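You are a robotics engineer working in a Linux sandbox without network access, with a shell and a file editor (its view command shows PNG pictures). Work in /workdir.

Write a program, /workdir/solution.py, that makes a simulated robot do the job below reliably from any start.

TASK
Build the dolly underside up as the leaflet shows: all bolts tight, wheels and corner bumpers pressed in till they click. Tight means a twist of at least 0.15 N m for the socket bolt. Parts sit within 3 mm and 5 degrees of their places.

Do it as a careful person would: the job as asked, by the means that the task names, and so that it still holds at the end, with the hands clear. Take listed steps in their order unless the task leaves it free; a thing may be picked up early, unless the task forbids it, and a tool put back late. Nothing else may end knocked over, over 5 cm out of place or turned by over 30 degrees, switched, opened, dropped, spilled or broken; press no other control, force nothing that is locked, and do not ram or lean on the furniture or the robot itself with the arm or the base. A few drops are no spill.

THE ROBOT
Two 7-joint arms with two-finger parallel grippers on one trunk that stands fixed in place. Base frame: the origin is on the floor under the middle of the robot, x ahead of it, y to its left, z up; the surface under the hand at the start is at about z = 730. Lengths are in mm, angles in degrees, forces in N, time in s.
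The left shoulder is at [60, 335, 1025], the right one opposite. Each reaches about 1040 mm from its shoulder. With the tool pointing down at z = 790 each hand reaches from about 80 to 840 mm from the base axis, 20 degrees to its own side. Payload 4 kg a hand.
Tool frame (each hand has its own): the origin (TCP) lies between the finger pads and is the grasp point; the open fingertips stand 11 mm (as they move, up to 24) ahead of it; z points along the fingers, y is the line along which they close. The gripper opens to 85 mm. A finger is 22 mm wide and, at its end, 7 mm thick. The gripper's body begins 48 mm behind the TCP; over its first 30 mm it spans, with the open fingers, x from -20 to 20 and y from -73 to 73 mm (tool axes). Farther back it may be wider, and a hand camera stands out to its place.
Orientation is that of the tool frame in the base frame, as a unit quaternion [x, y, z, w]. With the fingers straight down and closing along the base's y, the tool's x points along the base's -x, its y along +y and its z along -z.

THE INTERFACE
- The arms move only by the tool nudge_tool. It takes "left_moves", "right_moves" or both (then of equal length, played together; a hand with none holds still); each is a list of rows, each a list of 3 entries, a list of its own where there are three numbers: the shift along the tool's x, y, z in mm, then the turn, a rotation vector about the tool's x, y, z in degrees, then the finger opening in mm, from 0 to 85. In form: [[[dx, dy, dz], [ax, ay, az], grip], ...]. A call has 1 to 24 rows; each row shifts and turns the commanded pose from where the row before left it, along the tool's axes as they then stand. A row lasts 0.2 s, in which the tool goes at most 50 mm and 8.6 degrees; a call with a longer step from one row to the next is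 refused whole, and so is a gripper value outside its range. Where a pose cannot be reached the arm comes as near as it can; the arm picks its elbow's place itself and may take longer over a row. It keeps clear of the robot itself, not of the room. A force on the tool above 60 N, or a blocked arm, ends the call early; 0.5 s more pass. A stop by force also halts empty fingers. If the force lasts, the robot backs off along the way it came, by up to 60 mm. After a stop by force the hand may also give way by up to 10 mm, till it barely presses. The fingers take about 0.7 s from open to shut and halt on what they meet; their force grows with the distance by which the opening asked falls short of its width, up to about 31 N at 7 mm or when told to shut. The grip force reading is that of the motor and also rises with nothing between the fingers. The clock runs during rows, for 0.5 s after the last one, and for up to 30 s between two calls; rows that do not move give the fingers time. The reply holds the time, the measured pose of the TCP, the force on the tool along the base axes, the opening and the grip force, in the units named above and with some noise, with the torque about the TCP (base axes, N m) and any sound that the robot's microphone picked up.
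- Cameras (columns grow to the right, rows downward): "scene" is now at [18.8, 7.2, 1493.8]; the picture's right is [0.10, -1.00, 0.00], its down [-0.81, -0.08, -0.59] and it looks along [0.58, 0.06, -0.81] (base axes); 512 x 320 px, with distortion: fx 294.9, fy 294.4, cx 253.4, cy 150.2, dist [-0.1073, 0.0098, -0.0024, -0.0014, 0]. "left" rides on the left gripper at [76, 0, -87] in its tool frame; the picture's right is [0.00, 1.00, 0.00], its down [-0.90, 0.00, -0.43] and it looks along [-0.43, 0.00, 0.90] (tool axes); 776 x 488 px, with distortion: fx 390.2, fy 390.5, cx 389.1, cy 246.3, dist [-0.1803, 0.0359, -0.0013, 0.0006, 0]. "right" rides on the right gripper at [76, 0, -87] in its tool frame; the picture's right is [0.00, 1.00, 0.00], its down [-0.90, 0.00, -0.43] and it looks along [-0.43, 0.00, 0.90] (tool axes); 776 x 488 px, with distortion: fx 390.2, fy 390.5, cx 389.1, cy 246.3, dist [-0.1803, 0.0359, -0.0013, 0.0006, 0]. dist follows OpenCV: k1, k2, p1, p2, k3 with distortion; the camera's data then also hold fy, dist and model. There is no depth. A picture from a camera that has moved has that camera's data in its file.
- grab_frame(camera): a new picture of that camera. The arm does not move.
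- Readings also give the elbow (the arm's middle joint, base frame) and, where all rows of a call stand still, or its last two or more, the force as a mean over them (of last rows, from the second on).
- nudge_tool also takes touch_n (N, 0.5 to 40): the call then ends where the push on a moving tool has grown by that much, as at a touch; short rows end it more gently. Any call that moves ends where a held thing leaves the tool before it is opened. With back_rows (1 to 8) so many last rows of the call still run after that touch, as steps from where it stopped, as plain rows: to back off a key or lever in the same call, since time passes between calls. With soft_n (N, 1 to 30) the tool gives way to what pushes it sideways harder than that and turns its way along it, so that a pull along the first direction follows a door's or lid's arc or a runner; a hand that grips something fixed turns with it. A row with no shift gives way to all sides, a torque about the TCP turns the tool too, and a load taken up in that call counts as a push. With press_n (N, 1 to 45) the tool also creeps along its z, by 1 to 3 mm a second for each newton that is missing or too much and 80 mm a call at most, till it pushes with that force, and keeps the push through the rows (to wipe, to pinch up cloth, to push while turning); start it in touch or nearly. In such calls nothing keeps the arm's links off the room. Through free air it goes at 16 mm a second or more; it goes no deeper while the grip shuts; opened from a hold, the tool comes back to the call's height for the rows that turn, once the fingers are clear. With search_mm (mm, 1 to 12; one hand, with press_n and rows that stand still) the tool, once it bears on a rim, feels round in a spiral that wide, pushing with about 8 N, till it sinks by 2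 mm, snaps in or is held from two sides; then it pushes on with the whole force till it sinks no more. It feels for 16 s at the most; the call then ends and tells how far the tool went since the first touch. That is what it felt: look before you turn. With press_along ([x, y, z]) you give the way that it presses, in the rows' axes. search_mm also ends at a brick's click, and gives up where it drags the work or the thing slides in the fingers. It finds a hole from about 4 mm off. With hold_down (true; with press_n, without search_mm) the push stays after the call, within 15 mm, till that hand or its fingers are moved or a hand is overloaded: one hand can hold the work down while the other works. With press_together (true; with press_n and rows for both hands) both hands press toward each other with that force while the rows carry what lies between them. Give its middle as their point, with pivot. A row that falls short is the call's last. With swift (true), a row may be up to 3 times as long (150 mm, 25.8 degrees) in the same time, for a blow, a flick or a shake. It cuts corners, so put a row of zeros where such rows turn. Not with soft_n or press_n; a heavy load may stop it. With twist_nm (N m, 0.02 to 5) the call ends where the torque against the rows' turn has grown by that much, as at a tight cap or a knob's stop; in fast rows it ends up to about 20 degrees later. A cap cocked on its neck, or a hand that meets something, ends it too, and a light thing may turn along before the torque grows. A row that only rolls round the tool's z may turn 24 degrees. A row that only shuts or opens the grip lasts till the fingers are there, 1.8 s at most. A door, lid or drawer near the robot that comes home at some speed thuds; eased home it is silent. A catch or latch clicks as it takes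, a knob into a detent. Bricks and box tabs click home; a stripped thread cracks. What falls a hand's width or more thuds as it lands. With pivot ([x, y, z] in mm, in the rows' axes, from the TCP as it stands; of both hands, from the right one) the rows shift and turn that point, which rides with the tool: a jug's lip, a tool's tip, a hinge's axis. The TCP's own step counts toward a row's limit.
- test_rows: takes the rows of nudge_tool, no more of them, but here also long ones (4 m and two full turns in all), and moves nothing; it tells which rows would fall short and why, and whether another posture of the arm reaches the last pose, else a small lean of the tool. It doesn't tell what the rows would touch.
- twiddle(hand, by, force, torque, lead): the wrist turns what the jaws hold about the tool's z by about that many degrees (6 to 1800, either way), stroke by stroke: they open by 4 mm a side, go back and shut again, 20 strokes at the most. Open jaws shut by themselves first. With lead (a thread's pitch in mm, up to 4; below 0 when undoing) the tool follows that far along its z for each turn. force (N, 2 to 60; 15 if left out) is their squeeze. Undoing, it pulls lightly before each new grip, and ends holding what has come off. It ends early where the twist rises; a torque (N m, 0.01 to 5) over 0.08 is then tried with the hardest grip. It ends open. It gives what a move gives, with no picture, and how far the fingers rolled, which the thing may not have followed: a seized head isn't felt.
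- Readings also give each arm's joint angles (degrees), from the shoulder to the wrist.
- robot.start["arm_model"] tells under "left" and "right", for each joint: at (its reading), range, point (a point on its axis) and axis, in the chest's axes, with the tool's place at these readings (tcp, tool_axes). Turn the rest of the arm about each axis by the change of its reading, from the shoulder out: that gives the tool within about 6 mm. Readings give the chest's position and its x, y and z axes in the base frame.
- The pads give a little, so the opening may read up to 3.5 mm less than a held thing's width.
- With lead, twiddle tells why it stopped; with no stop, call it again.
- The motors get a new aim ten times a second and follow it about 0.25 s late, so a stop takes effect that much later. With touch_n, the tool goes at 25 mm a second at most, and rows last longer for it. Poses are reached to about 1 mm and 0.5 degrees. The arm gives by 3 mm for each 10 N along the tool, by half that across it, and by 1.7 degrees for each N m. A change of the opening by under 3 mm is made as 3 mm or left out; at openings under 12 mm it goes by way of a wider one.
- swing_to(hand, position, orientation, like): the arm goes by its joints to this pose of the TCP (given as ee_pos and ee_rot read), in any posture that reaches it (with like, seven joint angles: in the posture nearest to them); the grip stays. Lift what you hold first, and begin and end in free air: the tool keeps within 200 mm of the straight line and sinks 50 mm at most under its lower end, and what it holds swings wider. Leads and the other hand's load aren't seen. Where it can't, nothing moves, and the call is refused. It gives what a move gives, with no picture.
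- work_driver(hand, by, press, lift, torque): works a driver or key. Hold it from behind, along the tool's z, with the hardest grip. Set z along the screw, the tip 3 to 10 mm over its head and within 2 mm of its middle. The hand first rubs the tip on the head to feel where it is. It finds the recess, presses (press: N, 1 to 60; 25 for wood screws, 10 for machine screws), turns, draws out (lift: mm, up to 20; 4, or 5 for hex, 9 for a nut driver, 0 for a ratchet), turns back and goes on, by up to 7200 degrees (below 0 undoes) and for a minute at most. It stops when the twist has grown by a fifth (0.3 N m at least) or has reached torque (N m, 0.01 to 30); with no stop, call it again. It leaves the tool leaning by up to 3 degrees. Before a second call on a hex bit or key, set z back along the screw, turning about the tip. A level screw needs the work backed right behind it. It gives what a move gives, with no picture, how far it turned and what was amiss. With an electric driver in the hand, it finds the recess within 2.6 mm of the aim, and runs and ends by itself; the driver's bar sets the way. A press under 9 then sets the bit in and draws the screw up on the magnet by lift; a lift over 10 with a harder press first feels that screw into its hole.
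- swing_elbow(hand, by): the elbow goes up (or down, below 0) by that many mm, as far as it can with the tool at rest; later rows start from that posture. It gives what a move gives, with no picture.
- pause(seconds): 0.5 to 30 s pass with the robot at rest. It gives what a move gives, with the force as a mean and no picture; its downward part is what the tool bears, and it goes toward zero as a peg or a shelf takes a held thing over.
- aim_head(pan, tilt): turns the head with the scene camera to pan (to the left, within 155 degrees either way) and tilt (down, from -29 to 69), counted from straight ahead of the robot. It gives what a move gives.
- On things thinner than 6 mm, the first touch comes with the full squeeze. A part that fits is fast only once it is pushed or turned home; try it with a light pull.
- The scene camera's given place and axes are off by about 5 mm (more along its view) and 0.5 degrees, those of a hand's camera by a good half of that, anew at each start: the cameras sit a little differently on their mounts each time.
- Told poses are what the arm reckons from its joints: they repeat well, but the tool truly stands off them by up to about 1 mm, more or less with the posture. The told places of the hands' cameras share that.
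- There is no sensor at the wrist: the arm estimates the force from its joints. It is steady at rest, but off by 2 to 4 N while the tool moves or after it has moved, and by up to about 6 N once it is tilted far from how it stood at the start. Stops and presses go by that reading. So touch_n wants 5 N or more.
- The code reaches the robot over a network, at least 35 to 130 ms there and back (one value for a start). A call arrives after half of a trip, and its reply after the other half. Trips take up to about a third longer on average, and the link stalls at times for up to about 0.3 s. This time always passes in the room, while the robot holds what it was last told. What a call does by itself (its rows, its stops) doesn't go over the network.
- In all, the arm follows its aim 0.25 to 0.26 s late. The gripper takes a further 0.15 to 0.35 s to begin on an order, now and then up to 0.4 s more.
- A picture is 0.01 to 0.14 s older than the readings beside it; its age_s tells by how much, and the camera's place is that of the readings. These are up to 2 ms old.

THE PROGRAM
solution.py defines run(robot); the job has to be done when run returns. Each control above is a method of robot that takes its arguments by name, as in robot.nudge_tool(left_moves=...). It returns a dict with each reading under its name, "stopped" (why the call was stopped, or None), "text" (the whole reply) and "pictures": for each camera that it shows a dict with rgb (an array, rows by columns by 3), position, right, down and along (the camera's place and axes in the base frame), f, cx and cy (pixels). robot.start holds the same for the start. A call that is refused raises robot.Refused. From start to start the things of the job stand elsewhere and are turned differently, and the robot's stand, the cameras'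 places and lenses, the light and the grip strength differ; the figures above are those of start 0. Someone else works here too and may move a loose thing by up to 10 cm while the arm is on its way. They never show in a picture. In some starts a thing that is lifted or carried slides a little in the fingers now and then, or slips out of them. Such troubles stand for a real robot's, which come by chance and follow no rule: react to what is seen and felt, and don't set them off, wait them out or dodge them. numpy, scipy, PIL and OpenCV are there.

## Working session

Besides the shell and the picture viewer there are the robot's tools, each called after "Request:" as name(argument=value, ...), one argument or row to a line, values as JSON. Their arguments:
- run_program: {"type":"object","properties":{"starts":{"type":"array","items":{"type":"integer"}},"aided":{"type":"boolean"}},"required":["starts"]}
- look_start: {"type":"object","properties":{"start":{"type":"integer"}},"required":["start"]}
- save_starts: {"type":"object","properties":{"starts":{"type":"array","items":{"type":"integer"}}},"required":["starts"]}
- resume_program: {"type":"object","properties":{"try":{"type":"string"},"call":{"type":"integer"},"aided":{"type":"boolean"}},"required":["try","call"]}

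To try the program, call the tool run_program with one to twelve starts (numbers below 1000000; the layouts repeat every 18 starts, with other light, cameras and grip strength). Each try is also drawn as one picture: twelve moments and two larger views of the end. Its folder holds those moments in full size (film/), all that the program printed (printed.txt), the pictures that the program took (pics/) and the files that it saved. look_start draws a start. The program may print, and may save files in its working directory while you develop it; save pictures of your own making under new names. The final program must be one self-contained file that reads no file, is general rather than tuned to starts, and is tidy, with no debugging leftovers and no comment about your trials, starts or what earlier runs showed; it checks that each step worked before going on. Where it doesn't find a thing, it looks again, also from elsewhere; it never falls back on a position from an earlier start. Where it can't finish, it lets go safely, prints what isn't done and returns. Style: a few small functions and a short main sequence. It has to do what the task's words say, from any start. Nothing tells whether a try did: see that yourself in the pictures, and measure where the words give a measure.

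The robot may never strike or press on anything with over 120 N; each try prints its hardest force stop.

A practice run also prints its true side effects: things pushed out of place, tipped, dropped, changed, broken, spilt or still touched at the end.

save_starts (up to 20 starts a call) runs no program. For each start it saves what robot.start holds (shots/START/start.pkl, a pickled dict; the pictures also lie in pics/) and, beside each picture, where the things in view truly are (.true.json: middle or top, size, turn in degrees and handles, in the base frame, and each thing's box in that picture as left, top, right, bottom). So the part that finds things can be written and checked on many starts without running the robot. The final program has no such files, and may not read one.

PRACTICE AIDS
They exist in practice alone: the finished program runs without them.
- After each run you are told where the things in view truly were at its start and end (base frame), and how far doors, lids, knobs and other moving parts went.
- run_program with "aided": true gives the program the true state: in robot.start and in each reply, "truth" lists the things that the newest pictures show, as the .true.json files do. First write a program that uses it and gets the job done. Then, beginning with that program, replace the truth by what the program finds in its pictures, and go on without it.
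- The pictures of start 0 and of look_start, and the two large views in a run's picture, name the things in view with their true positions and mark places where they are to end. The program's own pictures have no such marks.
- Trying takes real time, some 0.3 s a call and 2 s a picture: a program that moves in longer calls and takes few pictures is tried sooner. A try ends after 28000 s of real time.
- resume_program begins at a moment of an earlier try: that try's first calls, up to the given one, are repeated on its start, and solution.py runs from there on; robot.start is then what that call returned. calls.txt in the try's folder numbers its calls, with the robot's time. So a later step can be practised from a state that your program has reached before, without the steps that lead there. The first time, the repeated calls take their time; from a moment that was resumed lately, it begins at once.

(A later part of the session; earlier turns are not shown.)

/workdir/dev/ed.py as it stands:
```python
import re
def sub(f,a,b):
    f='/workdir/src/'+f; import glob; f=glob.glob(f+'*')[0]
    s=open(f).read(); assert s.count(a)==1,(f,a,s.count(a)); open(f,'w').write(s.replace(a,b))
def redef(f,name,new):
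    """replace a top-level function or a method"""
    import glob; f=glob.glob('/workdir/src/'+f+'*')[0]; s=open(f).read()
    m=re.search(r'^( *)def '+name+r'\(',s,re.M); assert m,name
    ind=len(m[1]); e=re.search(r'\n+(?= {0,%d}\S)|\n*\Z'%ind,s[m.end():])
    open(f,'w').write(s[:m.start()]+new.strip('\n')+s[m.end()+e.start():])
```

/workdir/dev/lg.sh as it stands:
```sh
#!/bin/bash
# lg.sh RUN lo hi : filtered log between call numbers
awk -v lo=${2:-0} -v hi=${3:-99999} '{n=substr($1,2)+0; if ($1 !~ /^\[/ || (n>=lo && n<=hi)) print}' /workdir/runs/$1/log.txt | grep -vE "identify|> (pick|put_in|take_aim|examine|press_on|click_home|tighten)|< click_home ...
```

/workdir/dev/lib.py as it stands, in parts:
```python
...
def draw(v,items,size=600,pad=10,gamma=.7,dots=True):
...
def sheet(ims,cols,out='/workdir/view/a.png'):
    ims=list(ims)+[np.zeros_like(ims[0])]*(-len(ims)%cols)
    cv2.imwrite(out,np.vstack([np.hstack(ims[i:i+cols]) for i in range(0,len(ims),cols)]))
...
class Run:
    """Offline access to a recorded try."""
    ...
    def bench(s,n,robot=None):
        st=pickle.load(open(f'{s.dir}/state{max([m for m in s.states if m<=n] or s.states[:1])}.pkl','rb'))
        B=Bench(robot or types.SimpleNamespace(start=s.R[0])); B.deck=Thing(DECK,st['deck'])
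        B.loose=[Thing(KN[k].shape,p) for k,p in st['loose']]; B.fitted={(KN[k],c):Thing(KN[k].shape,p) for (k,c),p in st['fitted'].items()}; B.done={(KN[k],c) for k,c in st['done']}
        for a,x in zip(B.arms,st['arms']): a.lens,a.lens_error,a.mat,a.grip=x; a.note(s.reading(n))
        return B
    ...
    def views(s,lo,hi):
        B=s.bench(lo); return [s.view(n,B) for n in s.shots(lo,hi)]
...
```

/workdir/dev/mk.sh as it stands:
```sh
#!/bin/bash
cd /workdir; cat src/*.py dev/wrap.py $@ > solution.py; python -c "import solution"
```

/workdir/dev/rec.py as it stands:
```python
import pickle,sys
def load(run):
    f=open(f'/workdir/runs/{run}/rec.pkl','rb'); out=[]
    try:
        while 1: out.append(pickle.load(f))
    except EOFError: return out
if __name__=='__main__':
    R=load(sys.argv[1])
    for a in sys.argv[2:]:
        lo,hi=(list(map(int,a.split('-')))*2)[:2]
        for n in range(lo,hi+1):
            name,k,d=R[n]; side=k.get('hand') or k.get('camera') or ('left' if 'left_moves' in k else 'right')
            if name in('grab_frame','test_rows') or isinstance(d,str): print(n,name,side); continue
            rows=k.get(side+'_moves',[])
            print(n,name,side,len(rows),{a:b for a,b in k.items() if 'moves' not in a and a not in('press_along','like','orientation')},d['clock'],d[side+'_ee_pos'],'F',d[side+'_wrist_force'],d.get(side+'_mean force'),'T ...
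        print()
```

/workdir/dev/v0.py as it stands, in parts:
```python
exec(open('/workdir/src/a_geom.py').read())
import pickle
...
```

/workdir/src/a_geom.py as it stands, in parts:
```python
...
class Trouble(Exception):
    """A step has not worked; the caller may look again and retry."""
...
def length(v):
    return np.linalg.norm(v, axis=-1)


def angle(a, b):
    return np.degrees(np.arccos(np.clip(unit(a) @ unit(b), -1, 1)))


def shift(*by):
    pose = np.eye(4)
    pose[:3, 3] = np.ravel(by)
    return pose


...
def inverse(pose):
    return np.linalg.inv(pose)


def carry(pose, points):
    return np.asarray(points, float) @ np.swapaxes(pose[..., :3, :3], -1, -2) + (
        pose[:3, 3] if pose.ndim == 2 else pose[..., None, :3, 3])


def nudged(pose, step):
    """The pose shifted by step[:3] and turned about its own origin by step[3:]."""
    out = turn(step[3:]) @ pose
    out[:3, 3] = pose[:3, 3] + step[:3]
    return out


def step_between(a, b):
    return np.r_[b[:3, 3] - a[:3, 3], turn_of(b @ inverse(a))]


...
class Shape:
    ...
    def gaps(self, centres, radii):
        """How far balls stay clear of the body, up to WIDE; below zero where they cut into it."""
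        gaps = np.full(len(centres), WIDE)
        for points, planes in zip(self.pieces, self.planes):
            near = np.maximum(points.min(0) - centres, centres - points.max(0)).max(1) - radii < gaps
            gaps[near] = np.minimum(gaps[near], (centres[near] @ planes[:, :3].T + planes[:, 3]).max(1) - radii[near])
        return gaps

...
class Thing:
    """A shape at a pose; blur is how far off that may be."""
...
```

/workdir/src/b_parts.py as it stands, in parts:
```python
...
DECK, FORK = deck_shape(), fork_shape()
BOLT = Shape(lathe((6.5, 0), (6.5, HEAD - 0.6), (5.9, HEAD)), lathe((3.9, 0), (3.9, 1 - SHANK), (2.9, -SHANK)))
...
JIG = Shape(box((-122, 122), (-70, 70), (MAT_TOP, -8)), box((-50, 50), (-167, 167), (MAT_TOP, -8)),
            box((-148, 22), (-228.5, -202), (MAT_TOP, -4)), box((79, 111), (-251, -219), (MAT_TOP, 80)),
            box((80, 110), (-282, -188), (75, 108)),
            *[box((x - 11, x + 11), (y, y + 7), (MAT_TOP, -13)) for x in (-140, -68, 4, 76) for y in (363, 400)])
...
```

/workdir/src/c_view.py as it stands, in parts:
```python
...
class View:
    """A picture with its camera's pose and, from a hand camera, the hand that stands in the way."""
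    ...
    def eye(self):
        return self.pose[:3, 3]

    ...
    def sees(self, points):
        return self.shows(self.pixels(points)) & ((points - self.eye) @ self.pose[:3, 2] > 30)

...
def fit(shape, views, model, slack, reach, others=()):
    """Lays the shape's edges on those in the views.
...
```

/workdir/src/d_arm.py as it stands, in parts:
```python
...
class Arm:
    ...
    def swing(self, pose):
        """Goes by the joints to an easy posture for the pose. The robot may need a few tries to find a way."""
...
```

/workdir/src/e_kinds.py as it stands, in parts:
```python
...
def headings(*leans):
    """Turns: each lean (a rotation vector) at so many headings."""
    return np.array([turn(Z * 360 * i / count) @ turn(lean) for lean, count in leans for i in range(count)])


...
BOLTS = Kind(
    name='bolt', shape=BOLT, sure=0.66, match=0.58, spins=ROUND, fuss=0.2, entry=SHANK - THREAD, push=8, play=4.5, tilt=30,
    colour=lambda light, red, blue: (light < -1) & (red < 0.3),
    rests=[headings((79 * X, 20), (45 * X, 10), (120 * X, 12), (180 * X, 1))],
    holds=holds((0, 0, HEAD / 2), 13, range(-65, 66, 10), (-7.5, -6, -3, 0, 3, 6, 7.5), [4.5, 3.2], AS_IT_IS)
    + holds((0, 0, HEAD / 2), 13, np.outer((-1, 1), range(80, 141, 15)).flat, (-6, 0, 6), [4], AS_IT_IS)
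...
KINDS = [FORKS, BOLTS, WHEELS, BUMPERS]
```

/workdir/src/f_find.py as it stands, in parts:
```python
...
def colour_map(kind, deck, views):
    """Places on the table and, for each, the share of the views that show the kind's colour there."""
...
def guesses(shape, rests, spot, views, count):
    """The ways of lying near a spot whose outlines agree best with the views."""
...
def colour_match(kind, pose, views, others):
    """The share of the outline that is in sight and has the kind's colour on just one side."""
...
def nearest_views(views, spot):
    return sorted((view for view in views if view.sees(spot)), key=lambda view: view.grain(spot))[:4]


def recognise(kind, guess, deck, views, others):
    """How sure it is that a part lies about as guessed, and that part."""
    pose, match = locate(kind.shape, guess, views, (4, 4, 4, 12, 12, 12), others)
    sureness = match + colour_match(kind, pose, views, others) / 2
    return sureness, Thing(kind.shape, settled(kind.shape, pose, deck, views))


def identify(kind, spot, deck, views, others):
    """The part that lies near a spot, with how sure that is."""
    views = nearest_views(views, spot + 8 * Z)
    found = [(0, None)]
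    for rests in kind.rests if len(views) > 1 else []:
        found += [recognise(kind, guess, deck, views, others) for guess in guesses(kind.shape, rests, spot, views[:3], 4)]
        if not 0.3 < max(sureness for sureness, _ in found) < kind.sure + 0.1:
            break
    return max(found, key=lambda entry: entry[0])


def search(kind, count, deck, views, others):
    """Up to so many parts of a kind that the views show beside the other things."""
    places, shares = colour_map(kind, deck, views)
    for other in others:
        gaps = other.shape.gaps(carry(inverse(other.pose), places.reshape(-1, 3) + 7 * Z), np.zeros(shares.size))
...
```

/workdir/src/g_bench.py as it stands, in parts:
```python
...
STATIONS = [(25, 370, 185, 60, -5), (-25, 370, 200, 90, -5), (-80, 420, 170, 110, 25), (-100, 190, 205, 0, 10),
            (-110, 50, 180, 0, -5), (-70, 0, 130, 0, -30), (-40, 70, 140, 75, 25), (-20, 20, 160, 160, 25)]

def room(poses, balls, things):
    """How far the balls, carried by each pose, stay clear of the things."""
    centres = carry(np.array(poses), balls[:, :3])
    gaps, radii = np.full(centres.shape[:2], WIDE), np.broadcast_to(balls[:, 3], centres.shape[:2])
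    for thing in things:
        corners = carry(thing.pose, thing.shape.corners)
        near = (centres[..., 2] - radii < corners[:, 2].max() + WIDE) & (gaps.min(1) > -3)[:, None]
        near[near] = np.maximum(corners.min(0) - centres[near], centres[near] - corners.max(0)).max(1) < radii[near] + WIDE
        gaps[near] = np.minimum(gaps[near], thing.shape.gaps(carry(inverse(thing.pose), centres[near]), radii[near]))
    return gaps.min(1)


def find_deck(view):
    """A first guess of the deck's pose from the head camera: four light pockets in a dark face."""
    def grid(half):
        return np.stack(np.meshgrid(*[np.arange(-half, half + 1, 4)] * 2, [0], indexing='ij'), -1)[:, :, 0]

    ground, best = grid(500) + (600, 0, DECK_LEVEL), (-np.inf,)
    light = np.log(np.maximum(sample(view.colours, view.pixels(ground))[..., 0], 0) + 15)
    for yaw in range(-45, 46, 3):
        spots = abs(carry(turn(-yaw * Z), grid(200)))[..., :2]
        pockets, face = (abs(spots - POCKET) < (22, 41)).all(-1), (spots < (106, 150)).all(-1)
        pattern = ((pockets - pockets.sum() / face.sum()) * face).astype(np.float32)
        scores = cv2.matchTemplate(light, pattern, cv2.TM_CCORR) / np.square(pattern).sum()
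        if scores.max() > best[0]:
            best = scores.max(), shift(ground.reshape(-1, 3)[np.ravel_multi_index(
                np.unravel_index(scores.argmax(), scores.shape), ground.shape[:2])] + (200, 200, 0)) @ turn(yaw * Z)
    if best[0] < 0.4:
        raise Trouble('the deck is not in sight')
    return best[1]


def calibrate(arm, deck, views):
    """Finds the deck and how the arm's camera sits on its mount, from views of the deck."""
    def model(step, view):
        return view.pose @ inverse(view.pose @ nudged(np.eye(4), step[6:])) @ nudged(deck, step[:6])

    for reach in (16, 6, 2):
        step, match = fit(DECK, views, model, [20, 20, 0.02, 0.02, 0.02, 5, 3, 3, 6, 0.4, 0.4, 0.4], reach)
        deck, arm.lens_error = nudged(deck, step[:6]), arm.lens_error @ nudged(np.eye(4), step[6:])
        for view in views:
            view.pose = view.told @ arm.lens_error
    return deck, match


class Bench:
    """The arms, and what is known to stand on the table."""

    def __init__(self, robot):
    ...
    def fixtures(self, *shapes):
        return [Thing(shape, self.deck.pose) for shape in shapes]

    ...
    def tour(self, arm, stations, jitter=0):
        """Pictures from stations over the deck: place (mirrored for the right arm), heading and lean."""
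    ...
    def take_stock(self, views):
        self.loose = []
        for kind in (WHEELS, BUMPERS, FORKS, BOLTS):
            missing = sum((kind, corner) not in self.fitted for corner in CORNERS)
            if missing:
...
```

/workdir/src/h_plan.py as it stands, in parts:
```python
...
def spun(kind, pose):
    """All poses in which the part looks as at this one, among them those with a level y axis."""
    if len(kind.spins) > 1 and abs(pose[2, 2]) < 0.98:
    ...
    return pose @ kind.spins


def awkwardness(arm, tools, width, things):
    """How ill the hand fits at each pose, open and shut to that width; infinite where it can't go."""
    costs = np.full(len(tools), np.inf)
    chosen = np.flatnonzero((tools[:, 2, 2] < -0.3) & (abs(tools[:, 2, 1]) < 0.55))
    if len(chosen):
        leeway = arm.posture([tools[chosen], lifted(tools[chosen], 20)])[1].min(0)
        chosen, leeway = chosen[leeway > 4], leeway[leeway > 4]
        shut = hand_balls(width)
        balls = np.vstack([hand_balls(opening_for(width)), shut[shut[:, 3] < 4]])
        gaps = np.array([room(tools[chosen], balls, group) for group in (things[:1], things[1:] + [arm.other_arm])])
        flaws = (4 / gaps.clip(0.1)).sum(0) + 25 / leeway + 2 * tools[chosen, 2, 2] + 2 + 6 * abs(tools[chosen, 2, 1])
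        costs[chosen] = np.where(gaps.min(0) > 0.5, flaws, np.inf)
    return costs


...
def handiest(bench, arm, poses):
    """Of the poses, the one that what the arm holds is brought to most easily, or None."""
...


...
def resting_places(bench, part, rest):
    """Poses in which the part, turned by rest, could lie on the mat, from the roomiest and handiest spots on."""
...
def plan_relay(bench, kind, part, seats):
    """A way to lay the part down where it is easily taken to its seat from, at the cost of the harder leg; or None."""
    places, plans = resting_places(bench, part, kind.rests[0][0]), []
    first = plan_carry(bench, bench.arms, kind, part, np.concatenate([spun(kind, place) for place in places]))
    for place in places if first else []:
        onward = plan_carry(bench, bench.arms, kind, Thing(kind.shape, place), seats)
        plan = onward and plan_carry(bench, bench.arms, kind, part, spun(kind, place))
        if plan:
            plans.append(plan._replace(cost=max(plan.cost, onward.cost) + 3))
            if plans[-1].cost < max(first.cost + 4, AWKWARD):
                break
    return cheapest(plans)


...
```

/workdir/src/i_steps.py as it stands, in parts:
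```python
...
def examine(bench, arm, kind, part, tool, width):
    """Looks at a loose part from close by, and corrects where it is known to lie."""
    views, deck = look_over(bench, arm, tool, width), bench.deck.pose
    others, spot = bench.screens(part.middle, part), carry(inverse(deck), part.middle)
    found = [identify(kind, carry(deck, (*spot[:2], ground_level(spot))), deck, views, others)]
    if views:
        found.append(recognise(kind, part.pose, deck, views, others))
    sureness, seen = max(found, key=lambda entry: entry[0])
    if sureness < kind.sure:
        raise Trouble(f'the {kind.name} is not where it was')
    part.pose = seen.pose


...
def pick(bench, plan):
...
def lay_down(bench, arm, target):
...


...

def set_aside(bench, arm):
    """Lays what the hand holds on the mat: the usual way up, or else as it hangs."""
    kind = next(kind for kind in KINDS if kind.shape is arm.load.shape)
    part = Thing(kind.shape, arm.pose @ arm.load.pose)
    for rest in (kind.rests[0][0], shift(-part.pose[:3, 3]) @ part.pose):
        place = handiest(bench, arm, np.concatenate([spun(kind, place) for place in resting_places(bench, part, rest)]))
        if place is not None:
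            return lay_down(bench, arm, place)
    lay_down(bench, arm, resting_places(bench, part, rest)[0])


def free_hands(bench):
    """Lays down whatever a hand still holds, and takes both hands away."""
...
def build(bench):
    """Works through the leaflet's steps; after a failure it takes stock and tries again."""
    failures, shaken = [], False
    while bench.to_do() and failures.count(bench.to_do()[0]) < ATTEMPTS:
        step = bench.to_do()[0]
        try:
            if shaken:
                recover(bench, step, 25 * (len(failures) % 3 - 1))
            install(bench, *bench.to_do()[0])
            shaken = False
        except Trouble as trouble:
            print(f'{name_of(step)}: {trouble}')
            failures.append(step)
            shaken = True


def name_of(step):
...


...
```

View /workdir/view/a.png

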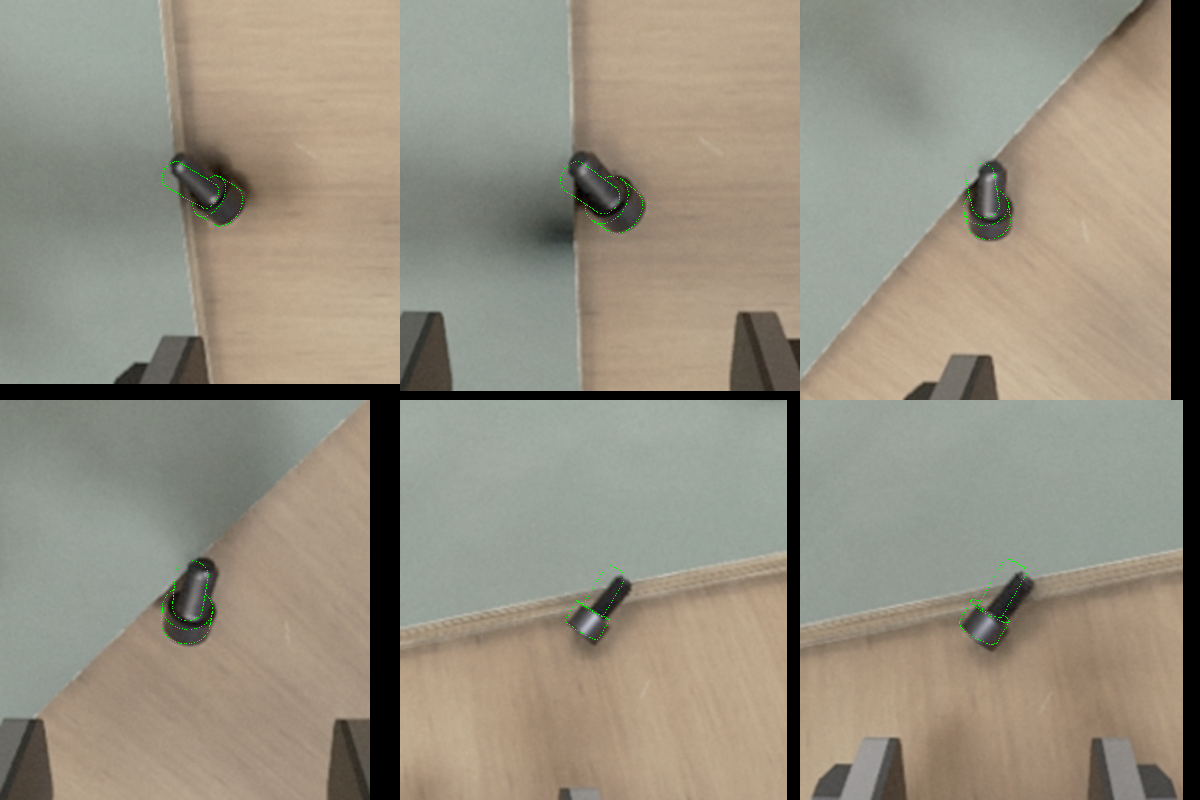

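```bash
cd /workdir; dev/lg.sh 018_start35 520 600; cat > /tmp/t.py <<'EOF'
exec(open('/workdir/dev/lib.py').read())
r=Run('018_start35'); B=r.bench(600); B2=r.bench(582); p=[p for p in B2.loose if p.shape is BOLT][0]
print(inverse(B.deck.pose)@p.pose, p.middle)
ims=[]
for lo,hi in ((1,70),(198,245),(529,576)):
    V=r.views(lo,hi); B=r.bench(lo); W=nearest_views(V,p.middle)
    places,shares=colour_map(BOLTS,B.deck.pose,V); d=length(places-p.middle)<20
    spot=places[d][shares[d].argmax()]
    s,t=identify(BOLTS,spot,B.deck.pose,V,B.fixtures(JIG,DECK))
    print(lo,len(V),sum(v.sees(p.middle) for v in V),'share',shares[d].max(),spot,s,t.middle,angle(t.pose[:3,2],Z), recognise(BOLTS,p.pose,B.deck.pose,W,[])[0])
    ims+=[draw(v,[(BOLT,t.pose)],size=300,pad=20) for v in W]+[np.zeros((300,300,3),np.uint8)]*(4-len(W))
sheet(ims,4)
EOF
python /tmp/t.py
```

```text
[522 1269] twiddle left {'by': 1800} [476.9, -59.7, 787.5] F [-2.0, 0.9, -0.3] w 18.4 fingers rolled: 481.0 | strokes: 6 | stopped: the twist at the wrist rose to the torque asked for
[527 1278] left {'press_n': 8} [477.2, -59.8, 791.6] F [-3.0, 1.0, 8.5] w 0.0 
[528 1278] < press_on -0.53
[528 1278] > install bolt (-1,1)
[528 1278] TROUBLE no bolt can be got at
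[528 1278] > recover (bolt,(-1,1)) 25
[576 1326] < seated bolt False 4 0.19 [0.8 1.5 0.7 -1.2 0.3 -0.1] 0.19 0.12 0.12
[582 1330] < seated bolt False 2 0.27 [-1. 3.2 -8.4 -1. -0.4 0. ] 0.12 0.18 0.27
[582 1330] < seated fork True 4 0.60 [-0.4 -0. 0.7 0.2 -0.4 -0. ] 0.58 0.60 0.58 0.59 0.59 0.59
[582 1330] stock wh[654.2 362.8 759.7]/1 wh[545.3 430.5 760. ]/1 wh[331.1 367.3 759.8]/1 wh[331.4 158.5 759.2]/1 bu[549.2 -462.2 744.2]/27 bu[421.2 -460.6 745. ]/31 bu[348.2 -162.8 750.1]/1 bu[343.6 -
[582 1330] > install bolt (-1,1)
[582 1330] < choose Plan(left 6.3 at [305.3 -91.6 741.5] tilt 3>45 w13 hold [8.8 0. 23.9] to [476.5 59. 767. ])
[590 1361] < examine [306. -89.9 741.9]/26
[596 1373] < pick w 12.8 miss [0.6 0. 0.2]
[599 1376] held bolt 0.77 0.77 [-0.9 0.6 0.7 1.2 1. -0.6]
[599 1376] locate deck 0.70 [-0.2 -0.2 0.3 0.1 0. -0. ]
[[   0.29   -0.7     0.65 -226.74]
 [   0.96    0.22   -0.19  -92.16]
 [  -0.01    0.68    0.74  -15.62]
 [   0.      0.      0.      1.  ]] [305.34 -91.65 741.5 ]
1 18 5 share 0.27853771143165557 [300.66 -90.27 730.07] 0.6351825136256892 [305.14 -91.53 742.55] 46.172301916928085 0.7415870334594371
198 14 4 share 0.28608170610986955 [300.66 -90.27 730.07] 0.6335932897102446 [305.23 -91.38 742.65] 37.508251130785084 0.7781269431233541
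529 14 5 share 0.34544912406505224 [306.66 -93.27 730.07] 0.7158684496598627 [305.34 -91.65 741.5 ] 42.49266449457117 0.6769621464264939
```

View /workdir/view/a.png

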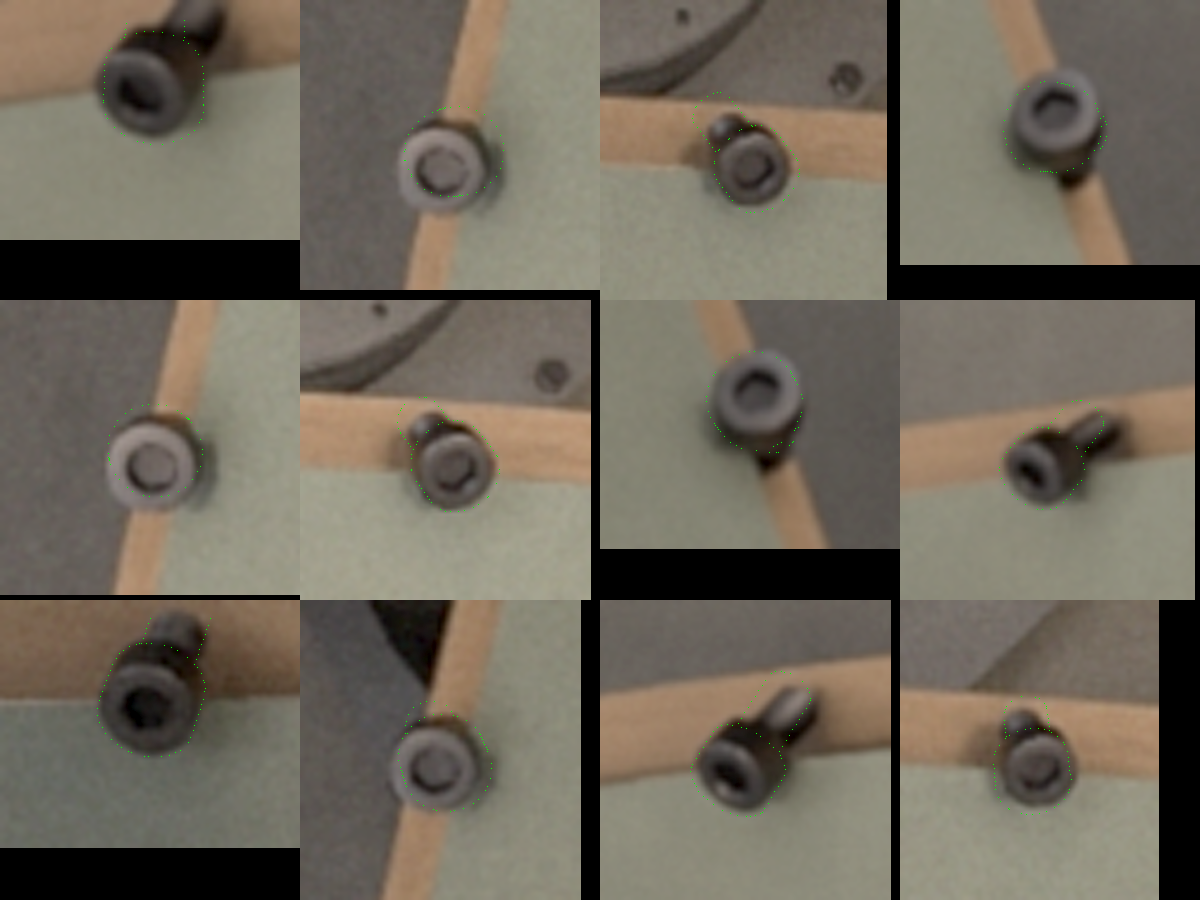

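```bash
cd /workdir; cat > /tmp/e.py <<'EOF'
exec(open('dev/ed.py').read())
sub('e',"rests=[headings((79 * X, 20), (45 * X, 10), (120 * X, 12), (180 * X, 1))],","""rests=[headings((79 * X, 20), (45 * X, 10), (120 * X, 12), (180 * X, 1)),
           headings((25 * X, 10), (60 * X, 16), (100 * X, 16), (140 * X, 12))],""")
redef('f','identify','''
def identify(kind, spot, deck, views, others):
    """How sure it is that a part lies near a spot, and that part."""
    views = nearest_views(views, spot + 8 * Z)
    found = [(0, None)]
    for rests in kind.rests if len(views) > 1 else []:
        found += [recognise(kind, guess, deck, views, others) for guess in guesses(kind.shape, rests, spot, views[:3], 4)]
        sureness, part = surest(found)
        if sureness < 0.3:
            break
        found.append(recognise(kind, part.pose, deck, views, others))
        if sureness > kind.sure + 0.2:
            break
    return surest(found)
''')
sub('f',"def recognise(","""def surest(findings):
    return max(findings, key=lambda finding: finding[0])


def recognise(""")
sub('i',"sureness, seen = max(found, key=lambda entry: entry[0])","sureness, seen = surest(found)")
sub('h',"""        flaws = (4 / gaps.clip(0.1)).sum(0) + 25 / leeway + 2 * tools[chosen, 2, 2] + 2 + 6 * abs(tools[chosen, 2, 1])
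        costs[chosen] = np.where(gaps.min(0) > 0.5, flaws, np.inf)
""","""        tightness = (4 / gaps.clip(0.3) + 10 * (0.5 - gaps).clip(0)).sum(0)
        flaws = tightness + 25 / leeway + 2 * (1 + tools[chosen, 2, 2]) + 6 * abs(tools[chosen, 2, 1])
        costs[chosen] = np.where(gaps.min(0) > -1, flaws, np.inf)
""")
sub('i',"""        if plan:
            pick(bench, plan)""","""        if plan and plan.cost < draft.cost + 8:
            pick(bench, plan)""")
EOF
python /tmp/e.py; python /tmp/t.py; cat > /tmp/t2.py <<'EOF'
exec(open('/workdir/dev/lib.py').read())
_i=identify; S=[]
def identify(kind,*a):
    r=_i(kind,*a); S.append((kind.name,r[0],r[1])); return r
for s in sys.argv[1:]:
    r=Run('018_start'+s); n=r.states[0]; B=r.bench(n); V=r.views(1,n); S.clear(); t=time.time(); B.take_stock(V)
    out=f'{s} {time.time()-t:.0f}s'
    for k in KINDS:
        out+=f' {k.name[:2]}:'+','.join(f'{x[1]:.2f}'+('' if x[2] in B.loose else '*') for x in S if x[0]==k.name and x[1]>.4)
    print(out,flush=True)
EOF
(python /tmp/t2.py 18 22 25 26 28 27 > /tmp/o1 &  python /tmp/t2.py 30 31 32 33 35 > /tmp/o2; wait); cat /tmp/o1 /tmp/o2
```

```text
[[   0.29   -0.7     0.65 -226.74]
 [   0.96    0.22   -0.19  -92.16]
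 [  -0.01    0.68    0.74  -15.62]
 [   0.      0.      0.      1.  ]] [305.34 -91.65 741.5 ]
1 18 5 share 0.27853771143165557 [300.66 -90.27 730.07] 0.7734068764474009 [306.01 -90.34 741.74] 29.60800136882125 0.7415870334594371
198 14 4 share 0.28608170610986955 [300.66 -90.27 730.07] 0.8131792352364585 [305.96 -90.17 741.78] 28.886859470600623 0.7781269431233541
529 14 5 share 0.34544912406505224 [306.66 -93.27 730.07] 0.7839664855397639 [307.43 -93.09 742.1 ] 21.282175275718256 0.6769621464264939
18 25s fo:1.00,1.07,1.01,1.05 bo:1.11,1.07,1.04,1.04 wh:1.25,1.18,1.19,1.18 bu:1.20,1.18,1.09,1.21
22 21s fo:1.03,0.98,0.97,0.87 bo:1.00,1.13,1.17,1.15 wh:1.19,1.19,1.11,1.16 bu:1.29,1.09,1.16,1.19
25 18s fo:0.96,0.91,0.88,0.98 bo:1.15,0.92,1.18,1.18 wh:1.24*,1.24,1.16,1.25,0.45*,1.19 bu:1.09,1.12,1.19,0.99
26 20s fo:1.04,0.95,0.96,1.14 bo:1.14,1.21,1.20,1.32 wh:1.16,1.18,1.13*,1.15,1.18*,1.24 bu:1.27,1.22,1.14,1.23
28 20s fo:0.93,1.00,0.96,0.99 bo:1.04,1.04,1.17,1.23 wh:1.20,1.22,1.22,1.20 bu:1.19,1.13,1.11,1.16
27 17s fo:1.07,0.98,1.03,0.91 bo:1.06,1.06,1.05,1.17 wh:1.28,1.28,1.12,0.53*,1.16 bu:1.19,1.23,1.19,1.17
30 24s fo:0.94,0.85,0.81,0.96 bo:0.98,1.05,0.97,1.00 wh:1.18*,1.11,1.11*,1.18*,0.58*,0.87*,1.14,1.18,0.90 bu:1.11,1.12,1.09,1.16
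31 21s fo:0.82,0.82,0.89,0.84 bo:0.83,0.87,0.96,0.96 wh:1.19,1.21,1.14,1.19*,1.14*,1.12 bu:0.92,1.01,0.88,1.06
32 18s fo:0.97,0.97,0.90,1.04 bo:1.06,1.17,1.08,1.19 wh:1.26,1.22,1.00,1.17 bu:1.18,1.10,1.02,1.18*,1.18
33 20s fo:1.00,0.89,0.93,0.99 bo:1.04,1.12,1.19,1.14 wh:1.28,1.21*,0.95,1.21,1.28 bu:1.10,1.12,1.10,1.20
35 34s fo:0.93,0.99,0.79,0.72 bo:0.82,0.93,1.14,0.66*,0.77*,0.73*,0.45*,0.55*,0.40*,0.78 wh:1.15,1.17,0.98,0.54*,1.11 bu:1.06,1.08,1.05,0.91
```

```bash
cd /workdir; cat > /tmp/t3.py <<'EOF'
exec(open('/workdir/dev/lib.py').read())
_i=identify; S=[]
def identify(kind,*a):
    r=_i(kind,*a); S.append((kind.name,r[0],r[1])); return r
r=Run('018_start35'); n=r.states[0]; B=r.bench(n); V=r.views(1,n); B.take_stock(V); ims=[]
for k,s,p in S:
    if k=='bolt' and p:
        print(round(s,2),p.middle,angle(p.pose[:3,2],Z),p in B.loose,carry(inverse(B.deck.pose),p.middle))
        if s>.6 and p not in B.loose: ims+=[draw(v,[(BOLT,p.pose)],size=250,pad=25) for v in (nearest_views(V,p.middle)*2)[:4]]
sheet(ims,4)
EOF
python /tmp/t3.py
```

```text
0.82 [ 490.42 -182.83  748.1 ] 77.14653701986995 True [ -44.38 -182.82  -11.95]
0.93 [ 363.52 -231.25  748.02] 77.75373963559812 True [-171.34 -231.06  -12.06]
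1.14 [ 368.75 -389.76  748.43] 75.38379692093379 True [-166.33 -389.58  -11.65]
0.66 [ 538.74 -454.83  742.93] 39.66205220770715 False [   3.56 -454.89  -17.14]
0.77 [306.01 -90.34 741.74] 29.60800136882125 False [-228.65  -90.07  -18.33]
0.73 [652.08 251.34 750.59] 102.37467960225558 False [117.91 251.11  -9.41]
0.45 [ 546.78 -454.1   755.88] 113.23492987340177 False [  11.6  -454.18   -4.18]
0.55 [651.46 247.49 747.85] 78.30317833549925 False [117.28 247.27 -12.15]
0.31 [434.41 140.32 768.87] 119.96161374168236 False [-99.92 140.4    8.83]
0.11 [366.8   73.11 756.87] 47.555578799922884 False [-167.63   73.28   -3.18]
0.4 [490.64 155.3  747.87] 49.3772978876022 False [-43.68 155.31 -12.16]
0.16 [ 752.02 -340.87  744.55] 47.33376647583258 False [ 217.   -341.24  -15.47]
0.26 [486.36 153.79 770.38] 83.72836877067972 False [-47.96 153.79  10.34]
0.78 [426.57  74.52 749.04] 93.55208849946412 True [-107.86   74.62  -11.01]
```

View /workdir/view/a.png

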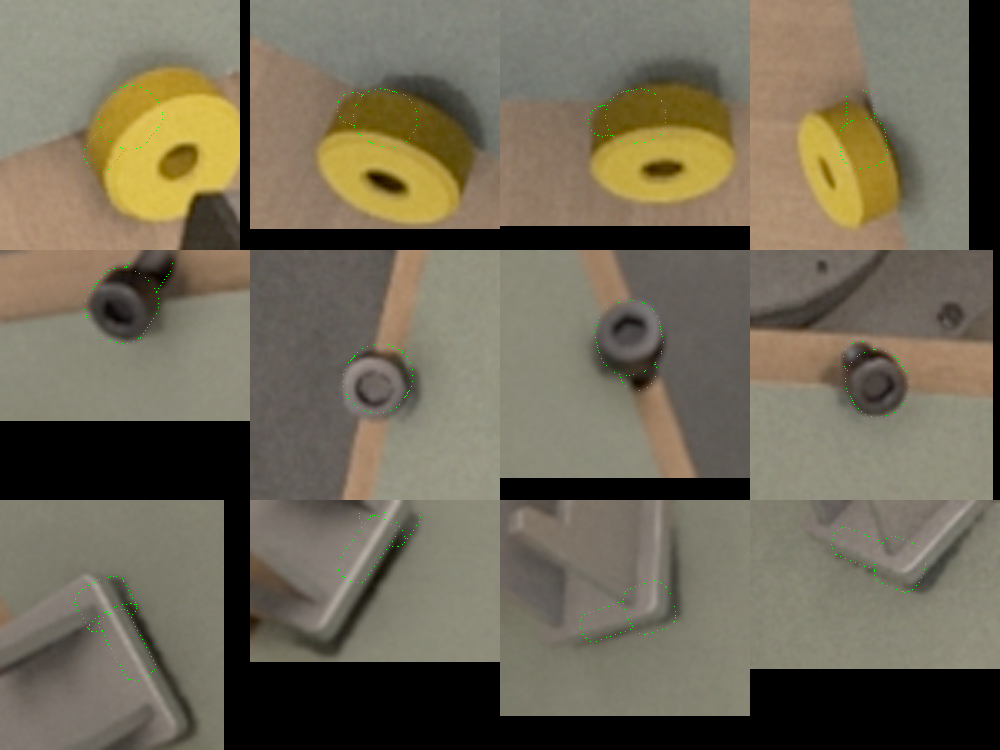

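```bash
cd /workdir; cat > /tmp/e.py <<'EOF'
exec(open('dev/ed.py').read())
s=open('src/g_bench.py').read(); a=s.index('def room('); b=s.index('def find_deck'); room=s[a:b]
open('src/g_bench.py','w').write(s[:a]+s[b:])
s=open('src/a_geom.py').read(); open('src/a_geom.py','w').write(s.rstrip('\n')+'\n\n\n'+room.rstrip('\n')+'\n')
sub('f',"""    sureness = match + colour_match(kind, pose, views, others) / 2
""","""    overlap = max(-room([pose], kind.shape.balls, others)[0] - 1.5, 0)
    sureness = match + colour_match(kind, pose, views, others) / 2 - overlap / 20
""")
EOF
python /tmp/e.py; python /tmp/t3.py; (python /tmp/t2.py 18 22 25 26 28 27 > /tmp/o1 &  python /tmp/t2.py 30 31 32 33 35 > /tmp/o2; wait); cat /tmp/o1 /tmp/o2
```

```text
0.82 [ 490.42 -182.83  748.1 ] 77.14653701986995 True [ -44.38 -182.82  -11.95]
0.93 [ 363.52 -231.25  748.02] 77.75373963559812 True [-171.34 -231.06  -12.06]
1.14 [ 368.75 -389.76  748.43] 75.38379692093379 True [-166.33 -389.58  -11.65]
0.19 [ 538.87 -453.32  746.26] 41.83028875895544 False [   3.7  -453.39  -13.8 ]
0.77 [306.01 -90.34 741.74] 29.60800136882125 True [-228.65  -90.07  -18.33]
0.24 [ 548.58 -445.14  753.81] 67.70375734978005 False [  13.41 -445.22   -6.25]
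0.68 [652.08 251.34 750.59] 102.37467960225558 False [117.91 251.11  -9.41]
0.54 [651.66 248.05 747.62] 79.63069327753188 False [117.48 247.83 -12.39]
0.27 [432.89 137.91 770.6 ] 118.48440311107237 False [-101.45  137.99   10.56]
0.11 [366.8   73.11 756.87] 47.555578799922884 False [-167.63   73.28   -3.18]
0.26 [490.64 155.3  747.87] 49.3772978876022 False [-43.68 155.31 -12.16]
0.16 [ 752.02 -340.87  744.55] 47.33376647583258 False [ 217.   -341.24  -15.47]
0.26 [486.36 153.79 770.38] 83.72836877067972 False [-47.96 153.79  10.34]
0.21 [418.57  73.28 748.17] 87.62149425854382 False [-115.86   73.38  -11.87]
18 21s fo:1.00,1.07,1.01,1.05 bo:1.11,1.07,1.04,1.04 wh:1.25,1.18,1.19,1.18 bu:1.20,1.18,1.09,1.21
22 20s fo:1.03,0.98,0.97,0.87 bo:1.00,1.13,1.17,1.15 wh:1.19,1.19,1.11,1.16 bu:1.29,1.09,1.16,1.19
25 21s fo:0.96,0.91,0.88,0.98 bo:1.15,0.92,1.18,1.18 wh:1.24*,1.24,1.16,1.25,0.45*,1.19 bu:1.09,1.12,1.19,0.99
26 22s fo:1.04,0.95,0.96,1.14 bo:1.14,1.21,1.20,1.32 wh:1.16,1.18,1.13*,1.15,1.18*,1.24 bu:1.27,1.22,1.14,1.23
28 20s fo:0.93,1.00,0.96,0.99 bo:1.04,1.04,1.17,1.23 wh:1.20,1.22,1.22,1.20 bu:1.19,1.13,1.11,1.16
27 18s fo:1.07,0.98,1.03,0.91 bo:1.06,1.06,1.05,1.17 wh:1.28,1.28,1.12,0.53*,1.16 bu:1.19,1.23,1.19,1.17
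30 23s fo:0.94,0.85,0.81,0.96 bo:0.98,1.05,0.97,1.00 wh:1.18*,1.11,1.11*,1.18*,0.58*,0.87*,1.14,1.18,0.90 bu:1.11,1.12,1.09,1.16
31 23s fo:0.82,0.82,0.89,0.84 bo:0.83,0.87,0.96,0.96 wh:1.19,1.21,1.14,1.19*,1.14*,1.12 bu:0.92,1.01,0.88,1.06
32 19s fo:0.97,0.97,0.90,1.04 bo:1.06,1.17,1.08,1.19 wh:1.26,1.22,1.00,1.17 bu:1.18,1.10,1.02,1.18*,1.18
33 20s fo:1.00,0.89,0.93,0.99 bo:1.04,1.12,1.19,1.14 wh:1.28,1.21*,0.95,1.21,1.28 bu:1.10,1.12,1.10,1.20
35 31s fo:0.93,0.99,0.79,0.72 bo:0.82,0.93,1.14,0.77,0.68*,0.54* wh:1.15,1.17,0.98,0.54*,1.11 bu:1.06,1.08,1.05,0.91
```

```bash
cd /workdir; cat > /tmp/e.py <<'EOF'
exec(open('dev/ed.py').read())
redef('g','set_up','''
    def first_tour(self):
        """Finds the deck and calibrates both hand cameras on it; gives the pictures taken on the way."""
        for arm in self.arms:
            arm.swing(arm.parking)
        self.deck = Thing(DECK, find_deck(View(self.robot.grab_frame(camera='scene')['pictures']['scene'])))
        views, decks = [], []
        for arm in self.arms:
            seen = self.tour(arm, STATIONS)
            deck, match = calibrate(arm, self.deck.pose, seen[3:])
            if match < 0.35:
                raise Trouble('the deck was not recognised')
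            for view in seen:
                view.pose = view.told @ arm.lens_error
            self.deck.pose, views, decks = deck, views + seen, decks + [deck]
        self.deck.pose = nudged(decks[0], step_between(*decks) / 2)
        return views

    def set_up(self):
        """Finds the deck and the parts; where that fails it looks again, with the head aimed elsewhere."""
        for pan in (0, 15, -15, 0):
            try:
                return self.take_stock(self.first_tour())
            except Trouble as trouble:
                print('Looking again:', trouble)
                self.robot.aim_head(pan=pan, tilt=50)
        raise Trouble('the deck was not found')
''')
sub('g',"""def calibrate(arm, deck, views):
    \"\"\"Finds the deck and how the arm's camera sits on its mount, from views of the deck.\"\"\"
    def model(step, view):
        return view.pose @ inverse(view.pose @ nudged(np.eye(4), step[6:])) @ nudged(deck, step[:6])

    for reach in (16, 6, 2):
        step, match = fit(DECK, views, model, [20, 20, 0.02, 0.02, 0.02, 5, 3, 3, 6, 0.4, 0.4, 0.4], reach)
        deck, arm.lens_error = nudged(deck, step[:6]), arm.lens_error @ nudged(np.eye(4), step[6:])
        for view in views:
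            view.pose = view.told @ arm.lens_error
    return deck, match
""","""def calibrate(arm, deck, views):
    \"\"\"Finds how the arm's camera sits on its mount, corrects the views by that, and gives the deck's pose.\"\"\"
    def model(step, view):
        return view.pose @ inverse(view.pose @ nudged(np.eye(4), step[6:])) @ nudged(deck, step[:6])

    error = arm.lens_error
    for reach in (16, 6, 2):
        step, match = fit(DECK, views[3:], model, [20, 20, 0.02, 0.02, 0.02, 5, 3, 3, 6, 0.4, 0.4, 0.4], reach)
        deck, error = nudged(deck, step[:6]), error @ nudged(np.eye(4), step[6:])
        for view in views:
            view.pose = view.told @ error
    if match < 0.35:
        raise Trouble('the deck was not recognised')
    arm.lens_error = error
    return deck
""")
sub('g',"""            deck, match = calibrate(arm, self.deck.pose, seen[3:])
            if match < 0.35:
                raise Trouble('the deck was not recognised')
            for view in seen:
                view.pose = view.told @ arm.lens_error
            self.deck.pose, views, decks = deck, views + seen, decks + [deck]
""","""            self.deck.pose = calibrate(arm, self.deck.pose, seen)
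            views += seen
            decks.append(self.deck.pose)
""")
redef('i','set_aside','''
def set_aside(bench, arm):
    """Lays what the hand holds on the mat: the usual way up, or else as it hangs."""
    kind = next(kind for kind in KINDS if kind.shape is arm.load.shape)
    part = Thing(kind.shape, arm.pose @ arm.load.pose)
    as_it_hangs = resting_places(bench, part, shift(-part.pose[:3, 3]) @ part.pose)
    for places in (resting_places(bench, part, kind.rests[0][0]), as_it_hangs):
        place = handiest(bench, arm, np.concatenate([spun(kind, place) for place in places]))
        if place is not None:
            return lay_down(bench, arm, place)
    lay_down(bench, arm, as_it_hangs[0])
''')
sub('i',"""        except Trouble as trouble:
            print(f'{name_of(step)}""","""        except (Trouble, bench.robot.Refused) as trouble:
            print(f'{name_of(step)}""")
sub('i',"""    except Trouble as trouble:
        print('Stopped""","""    except (Trouble, robot.Refused) as trouble:
        print('Stopped""")
EOF
python /tmp/e.py; cat dev/only.py; cat > dev/n1.py <<'EOF'
_todo=Bench.to_do; _first=[]
def _one(B):
    if not _first: _first.extend(_todo(B)[:1])
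    return [s for s in _todo(B) if s in _first]
Bench.to_do=_one
EOF
python dev/resume.py 018_start32 438 dev/n1.py; sed -n '436,442p' runs/018_start32/calls.txt | cut -c1-150
```

```text
def build(bench):
    c=CORNERS[0]
    for kind,corner in [(FORKS,CORNERS[0]),(FORKS,CORNERS[3]),(WHEELS,CORNERS[0]),(WHEELS,CORNERS[3]),(BUMPERS,CORNERS[0]),(BUMPERS,CORNERS[3]),(FORKS,CORNERS[2]),(BOLTS,CORNERS[2])]:
        try: install(bench,kind,corner)
        except Trouble as t: print(kind.name,corner,t); recover(bench,kind,corner,0)
state 438
436 965.1 s test_rows
437 969.3 s nudge_tool
438 969.4 s grab_frame
439 979.2 s test_rows
440 982.0 s nudge_tool
441 982.1 s grab_frame
442 982.2 s test_rows
```

Request:
resume_program(
  try="018_start32",
  call=438,
)

```text
start 32: the program ran to its end; ended at 1189 s after 51 calls; force stops 0; side effects: none; picture: runs/021_start32/film.png
truly, at the start (base frame, mm): castor fork middle [447.0, 270.0, 764.0], turned 2.0 degrees; castor fork middle [367.0, 101.0, 764.0], turned -123.0 degrees; castor fork middle [548.0, 316.0, 764.0], turned -96.0 degrees; castor fork middle [652.0, 334.0, 764.0], turned 81.0 degrees; socket bolt middle [388.0, -254.0, 747.0], turned 76.0 degrees; castor wheel middle [391.0, 475.0, 759.0], turned 170.0 degrees; corner bumper middle [467.0, -406.0, 748.0], turned -95.0 degrees; socket bolt middle [368.0, -346.0, 747.0], turned 32.0 degrees; castor wheel middle [366.0, 206.0, 759.0], turned 77.0 degrees; corner bumper middle [326.0, -77.0, 750.0], turned -13.0 degrees; socket bolt middle [418.0, -275.0, 747.0], turned -49.0 degrees; castor wheel middle [466.0, 376.0, 759.0], turned -41.0 degrees; corner bumper middle [519.0, -399.0, 750.0], turned 86.0 degrees; socket bolt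 middle [330.0, -306.0, 747.0], turned 45.0 degrees; castor wheel middle [480.0, 489.0, 759.0], turned -127.0 degrees; corner bumper middle [342.0, -147.0, 750.0], turned -37.0 degrees
truly, at the end (base frame, mm): castor fork middle [477.0, 136.0, 777.0], turned -90.0 degrees; castor fork middle [477.0, -36.0, 777.0], turned 90.0 degrees; castor fork middle [593.0, 136.0, 777.0], turned -90.0 degrees; castor fork middle [593.0, -36.0, 777.0], turned 90.0 degrees; castor wheel middle [391.0, 475.0, 759.0], turned 170.0 degrees; corner bumper middle [467.0, -407.0, 747.0], turned -96.0 degrees; castor wheel middle [366.0, 206.0, 759.0], turned 77.0 degrees; corner bumper middle [326.0, -77.0, 750.0], turned -13.0 degrees; socket bolt middle [418.0, -275.0, 747.0], turned -49.0 degrees; castor wheel middle [466.0, 376.0, 759.0], turned -41.0 degrees; corner bumper middle [519.0, -399.0, 750.0], turned 86.0 degrees; castor wheel middle [480.0, 489.0, 759.0], turned -127.0 degrees; corner bumper middle [342.0, -147.0, 750.0], turned -37.0 degrees; hex key middle [630.0, -185.0, 805.0], turned -90.0 degrees
The dolly is built.
clock 1189 calls 51 cpu 4 real 440
```

```bash
cd /workdir; dev/lg.sh 021_start32; dev/mk.sh; mkdir -p bak/s5; cp src/* bak/s5
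```

```text
[1 970] pause right {} [470.4, -44.0, 898.3] F [-0.1, -1.0, -1.5] w 84.8 
[1 970] > install bolt (-1,-1)
[7 975] < seated bolt True 2 0.80 [-4.3 1.3 0.3 -35.8 3.2 176.3] 0.28 0.34 0.51 0.19 0.18 0.34 0.42 0.80 0.41 0.18 0.18
[13 983] right {'touch_n': 10} [476.4, -7.8, 789.4] F [-1.5, -0.1, -0.6] w 12.8 stop: the force on the tool changed by as much as was asked; 
[14 1046] twiddle right {'by': 1800} [476.3, -8.7, 785.2] F [0.2, -0.9, 0.6] w 19.6 fingers rolled: 990.0 | strokes: 6
[22 1057] < seated bolt True 2 0.83 [-0.3 0.3 -1.5 -0.6 -0.2 -0.1] 0.83 0.83 0.61 0.19 0.43 0.51 0.46 0.47 0.29 0.63 0.57
[27 1125] twiddle right {'by': 1800} [476.9, -8.9, 788.6] F [-1.1, 0.7, -0.8] w 20.9 fingers rolled: 990.0 | strokes: 6
[35 1136] < seated bolt True 2 0.93 [0.1 -0.5 -5.6 0.2 -0.1 -0.2] 0.90 0.93 0.93 0.20 0.42 0.48 0.48 0.24 0.30 0.20 0.21
[40 1168] twiddle right {'by': 1800} [476.8, -8.6, 787.7] F [0.5, 0.2, 0.0] w 20.3 fingers rolled: 233.0 | strokes: 4 | stopped: the twist at the wrist rose to the torque asked for
[45 1178] right {'press_n': 8} [477.4, -7.2, 792.0] F [-3.0, -2.2, 8.1] w 0.0 
[46 1179] < press_on -0.07
```

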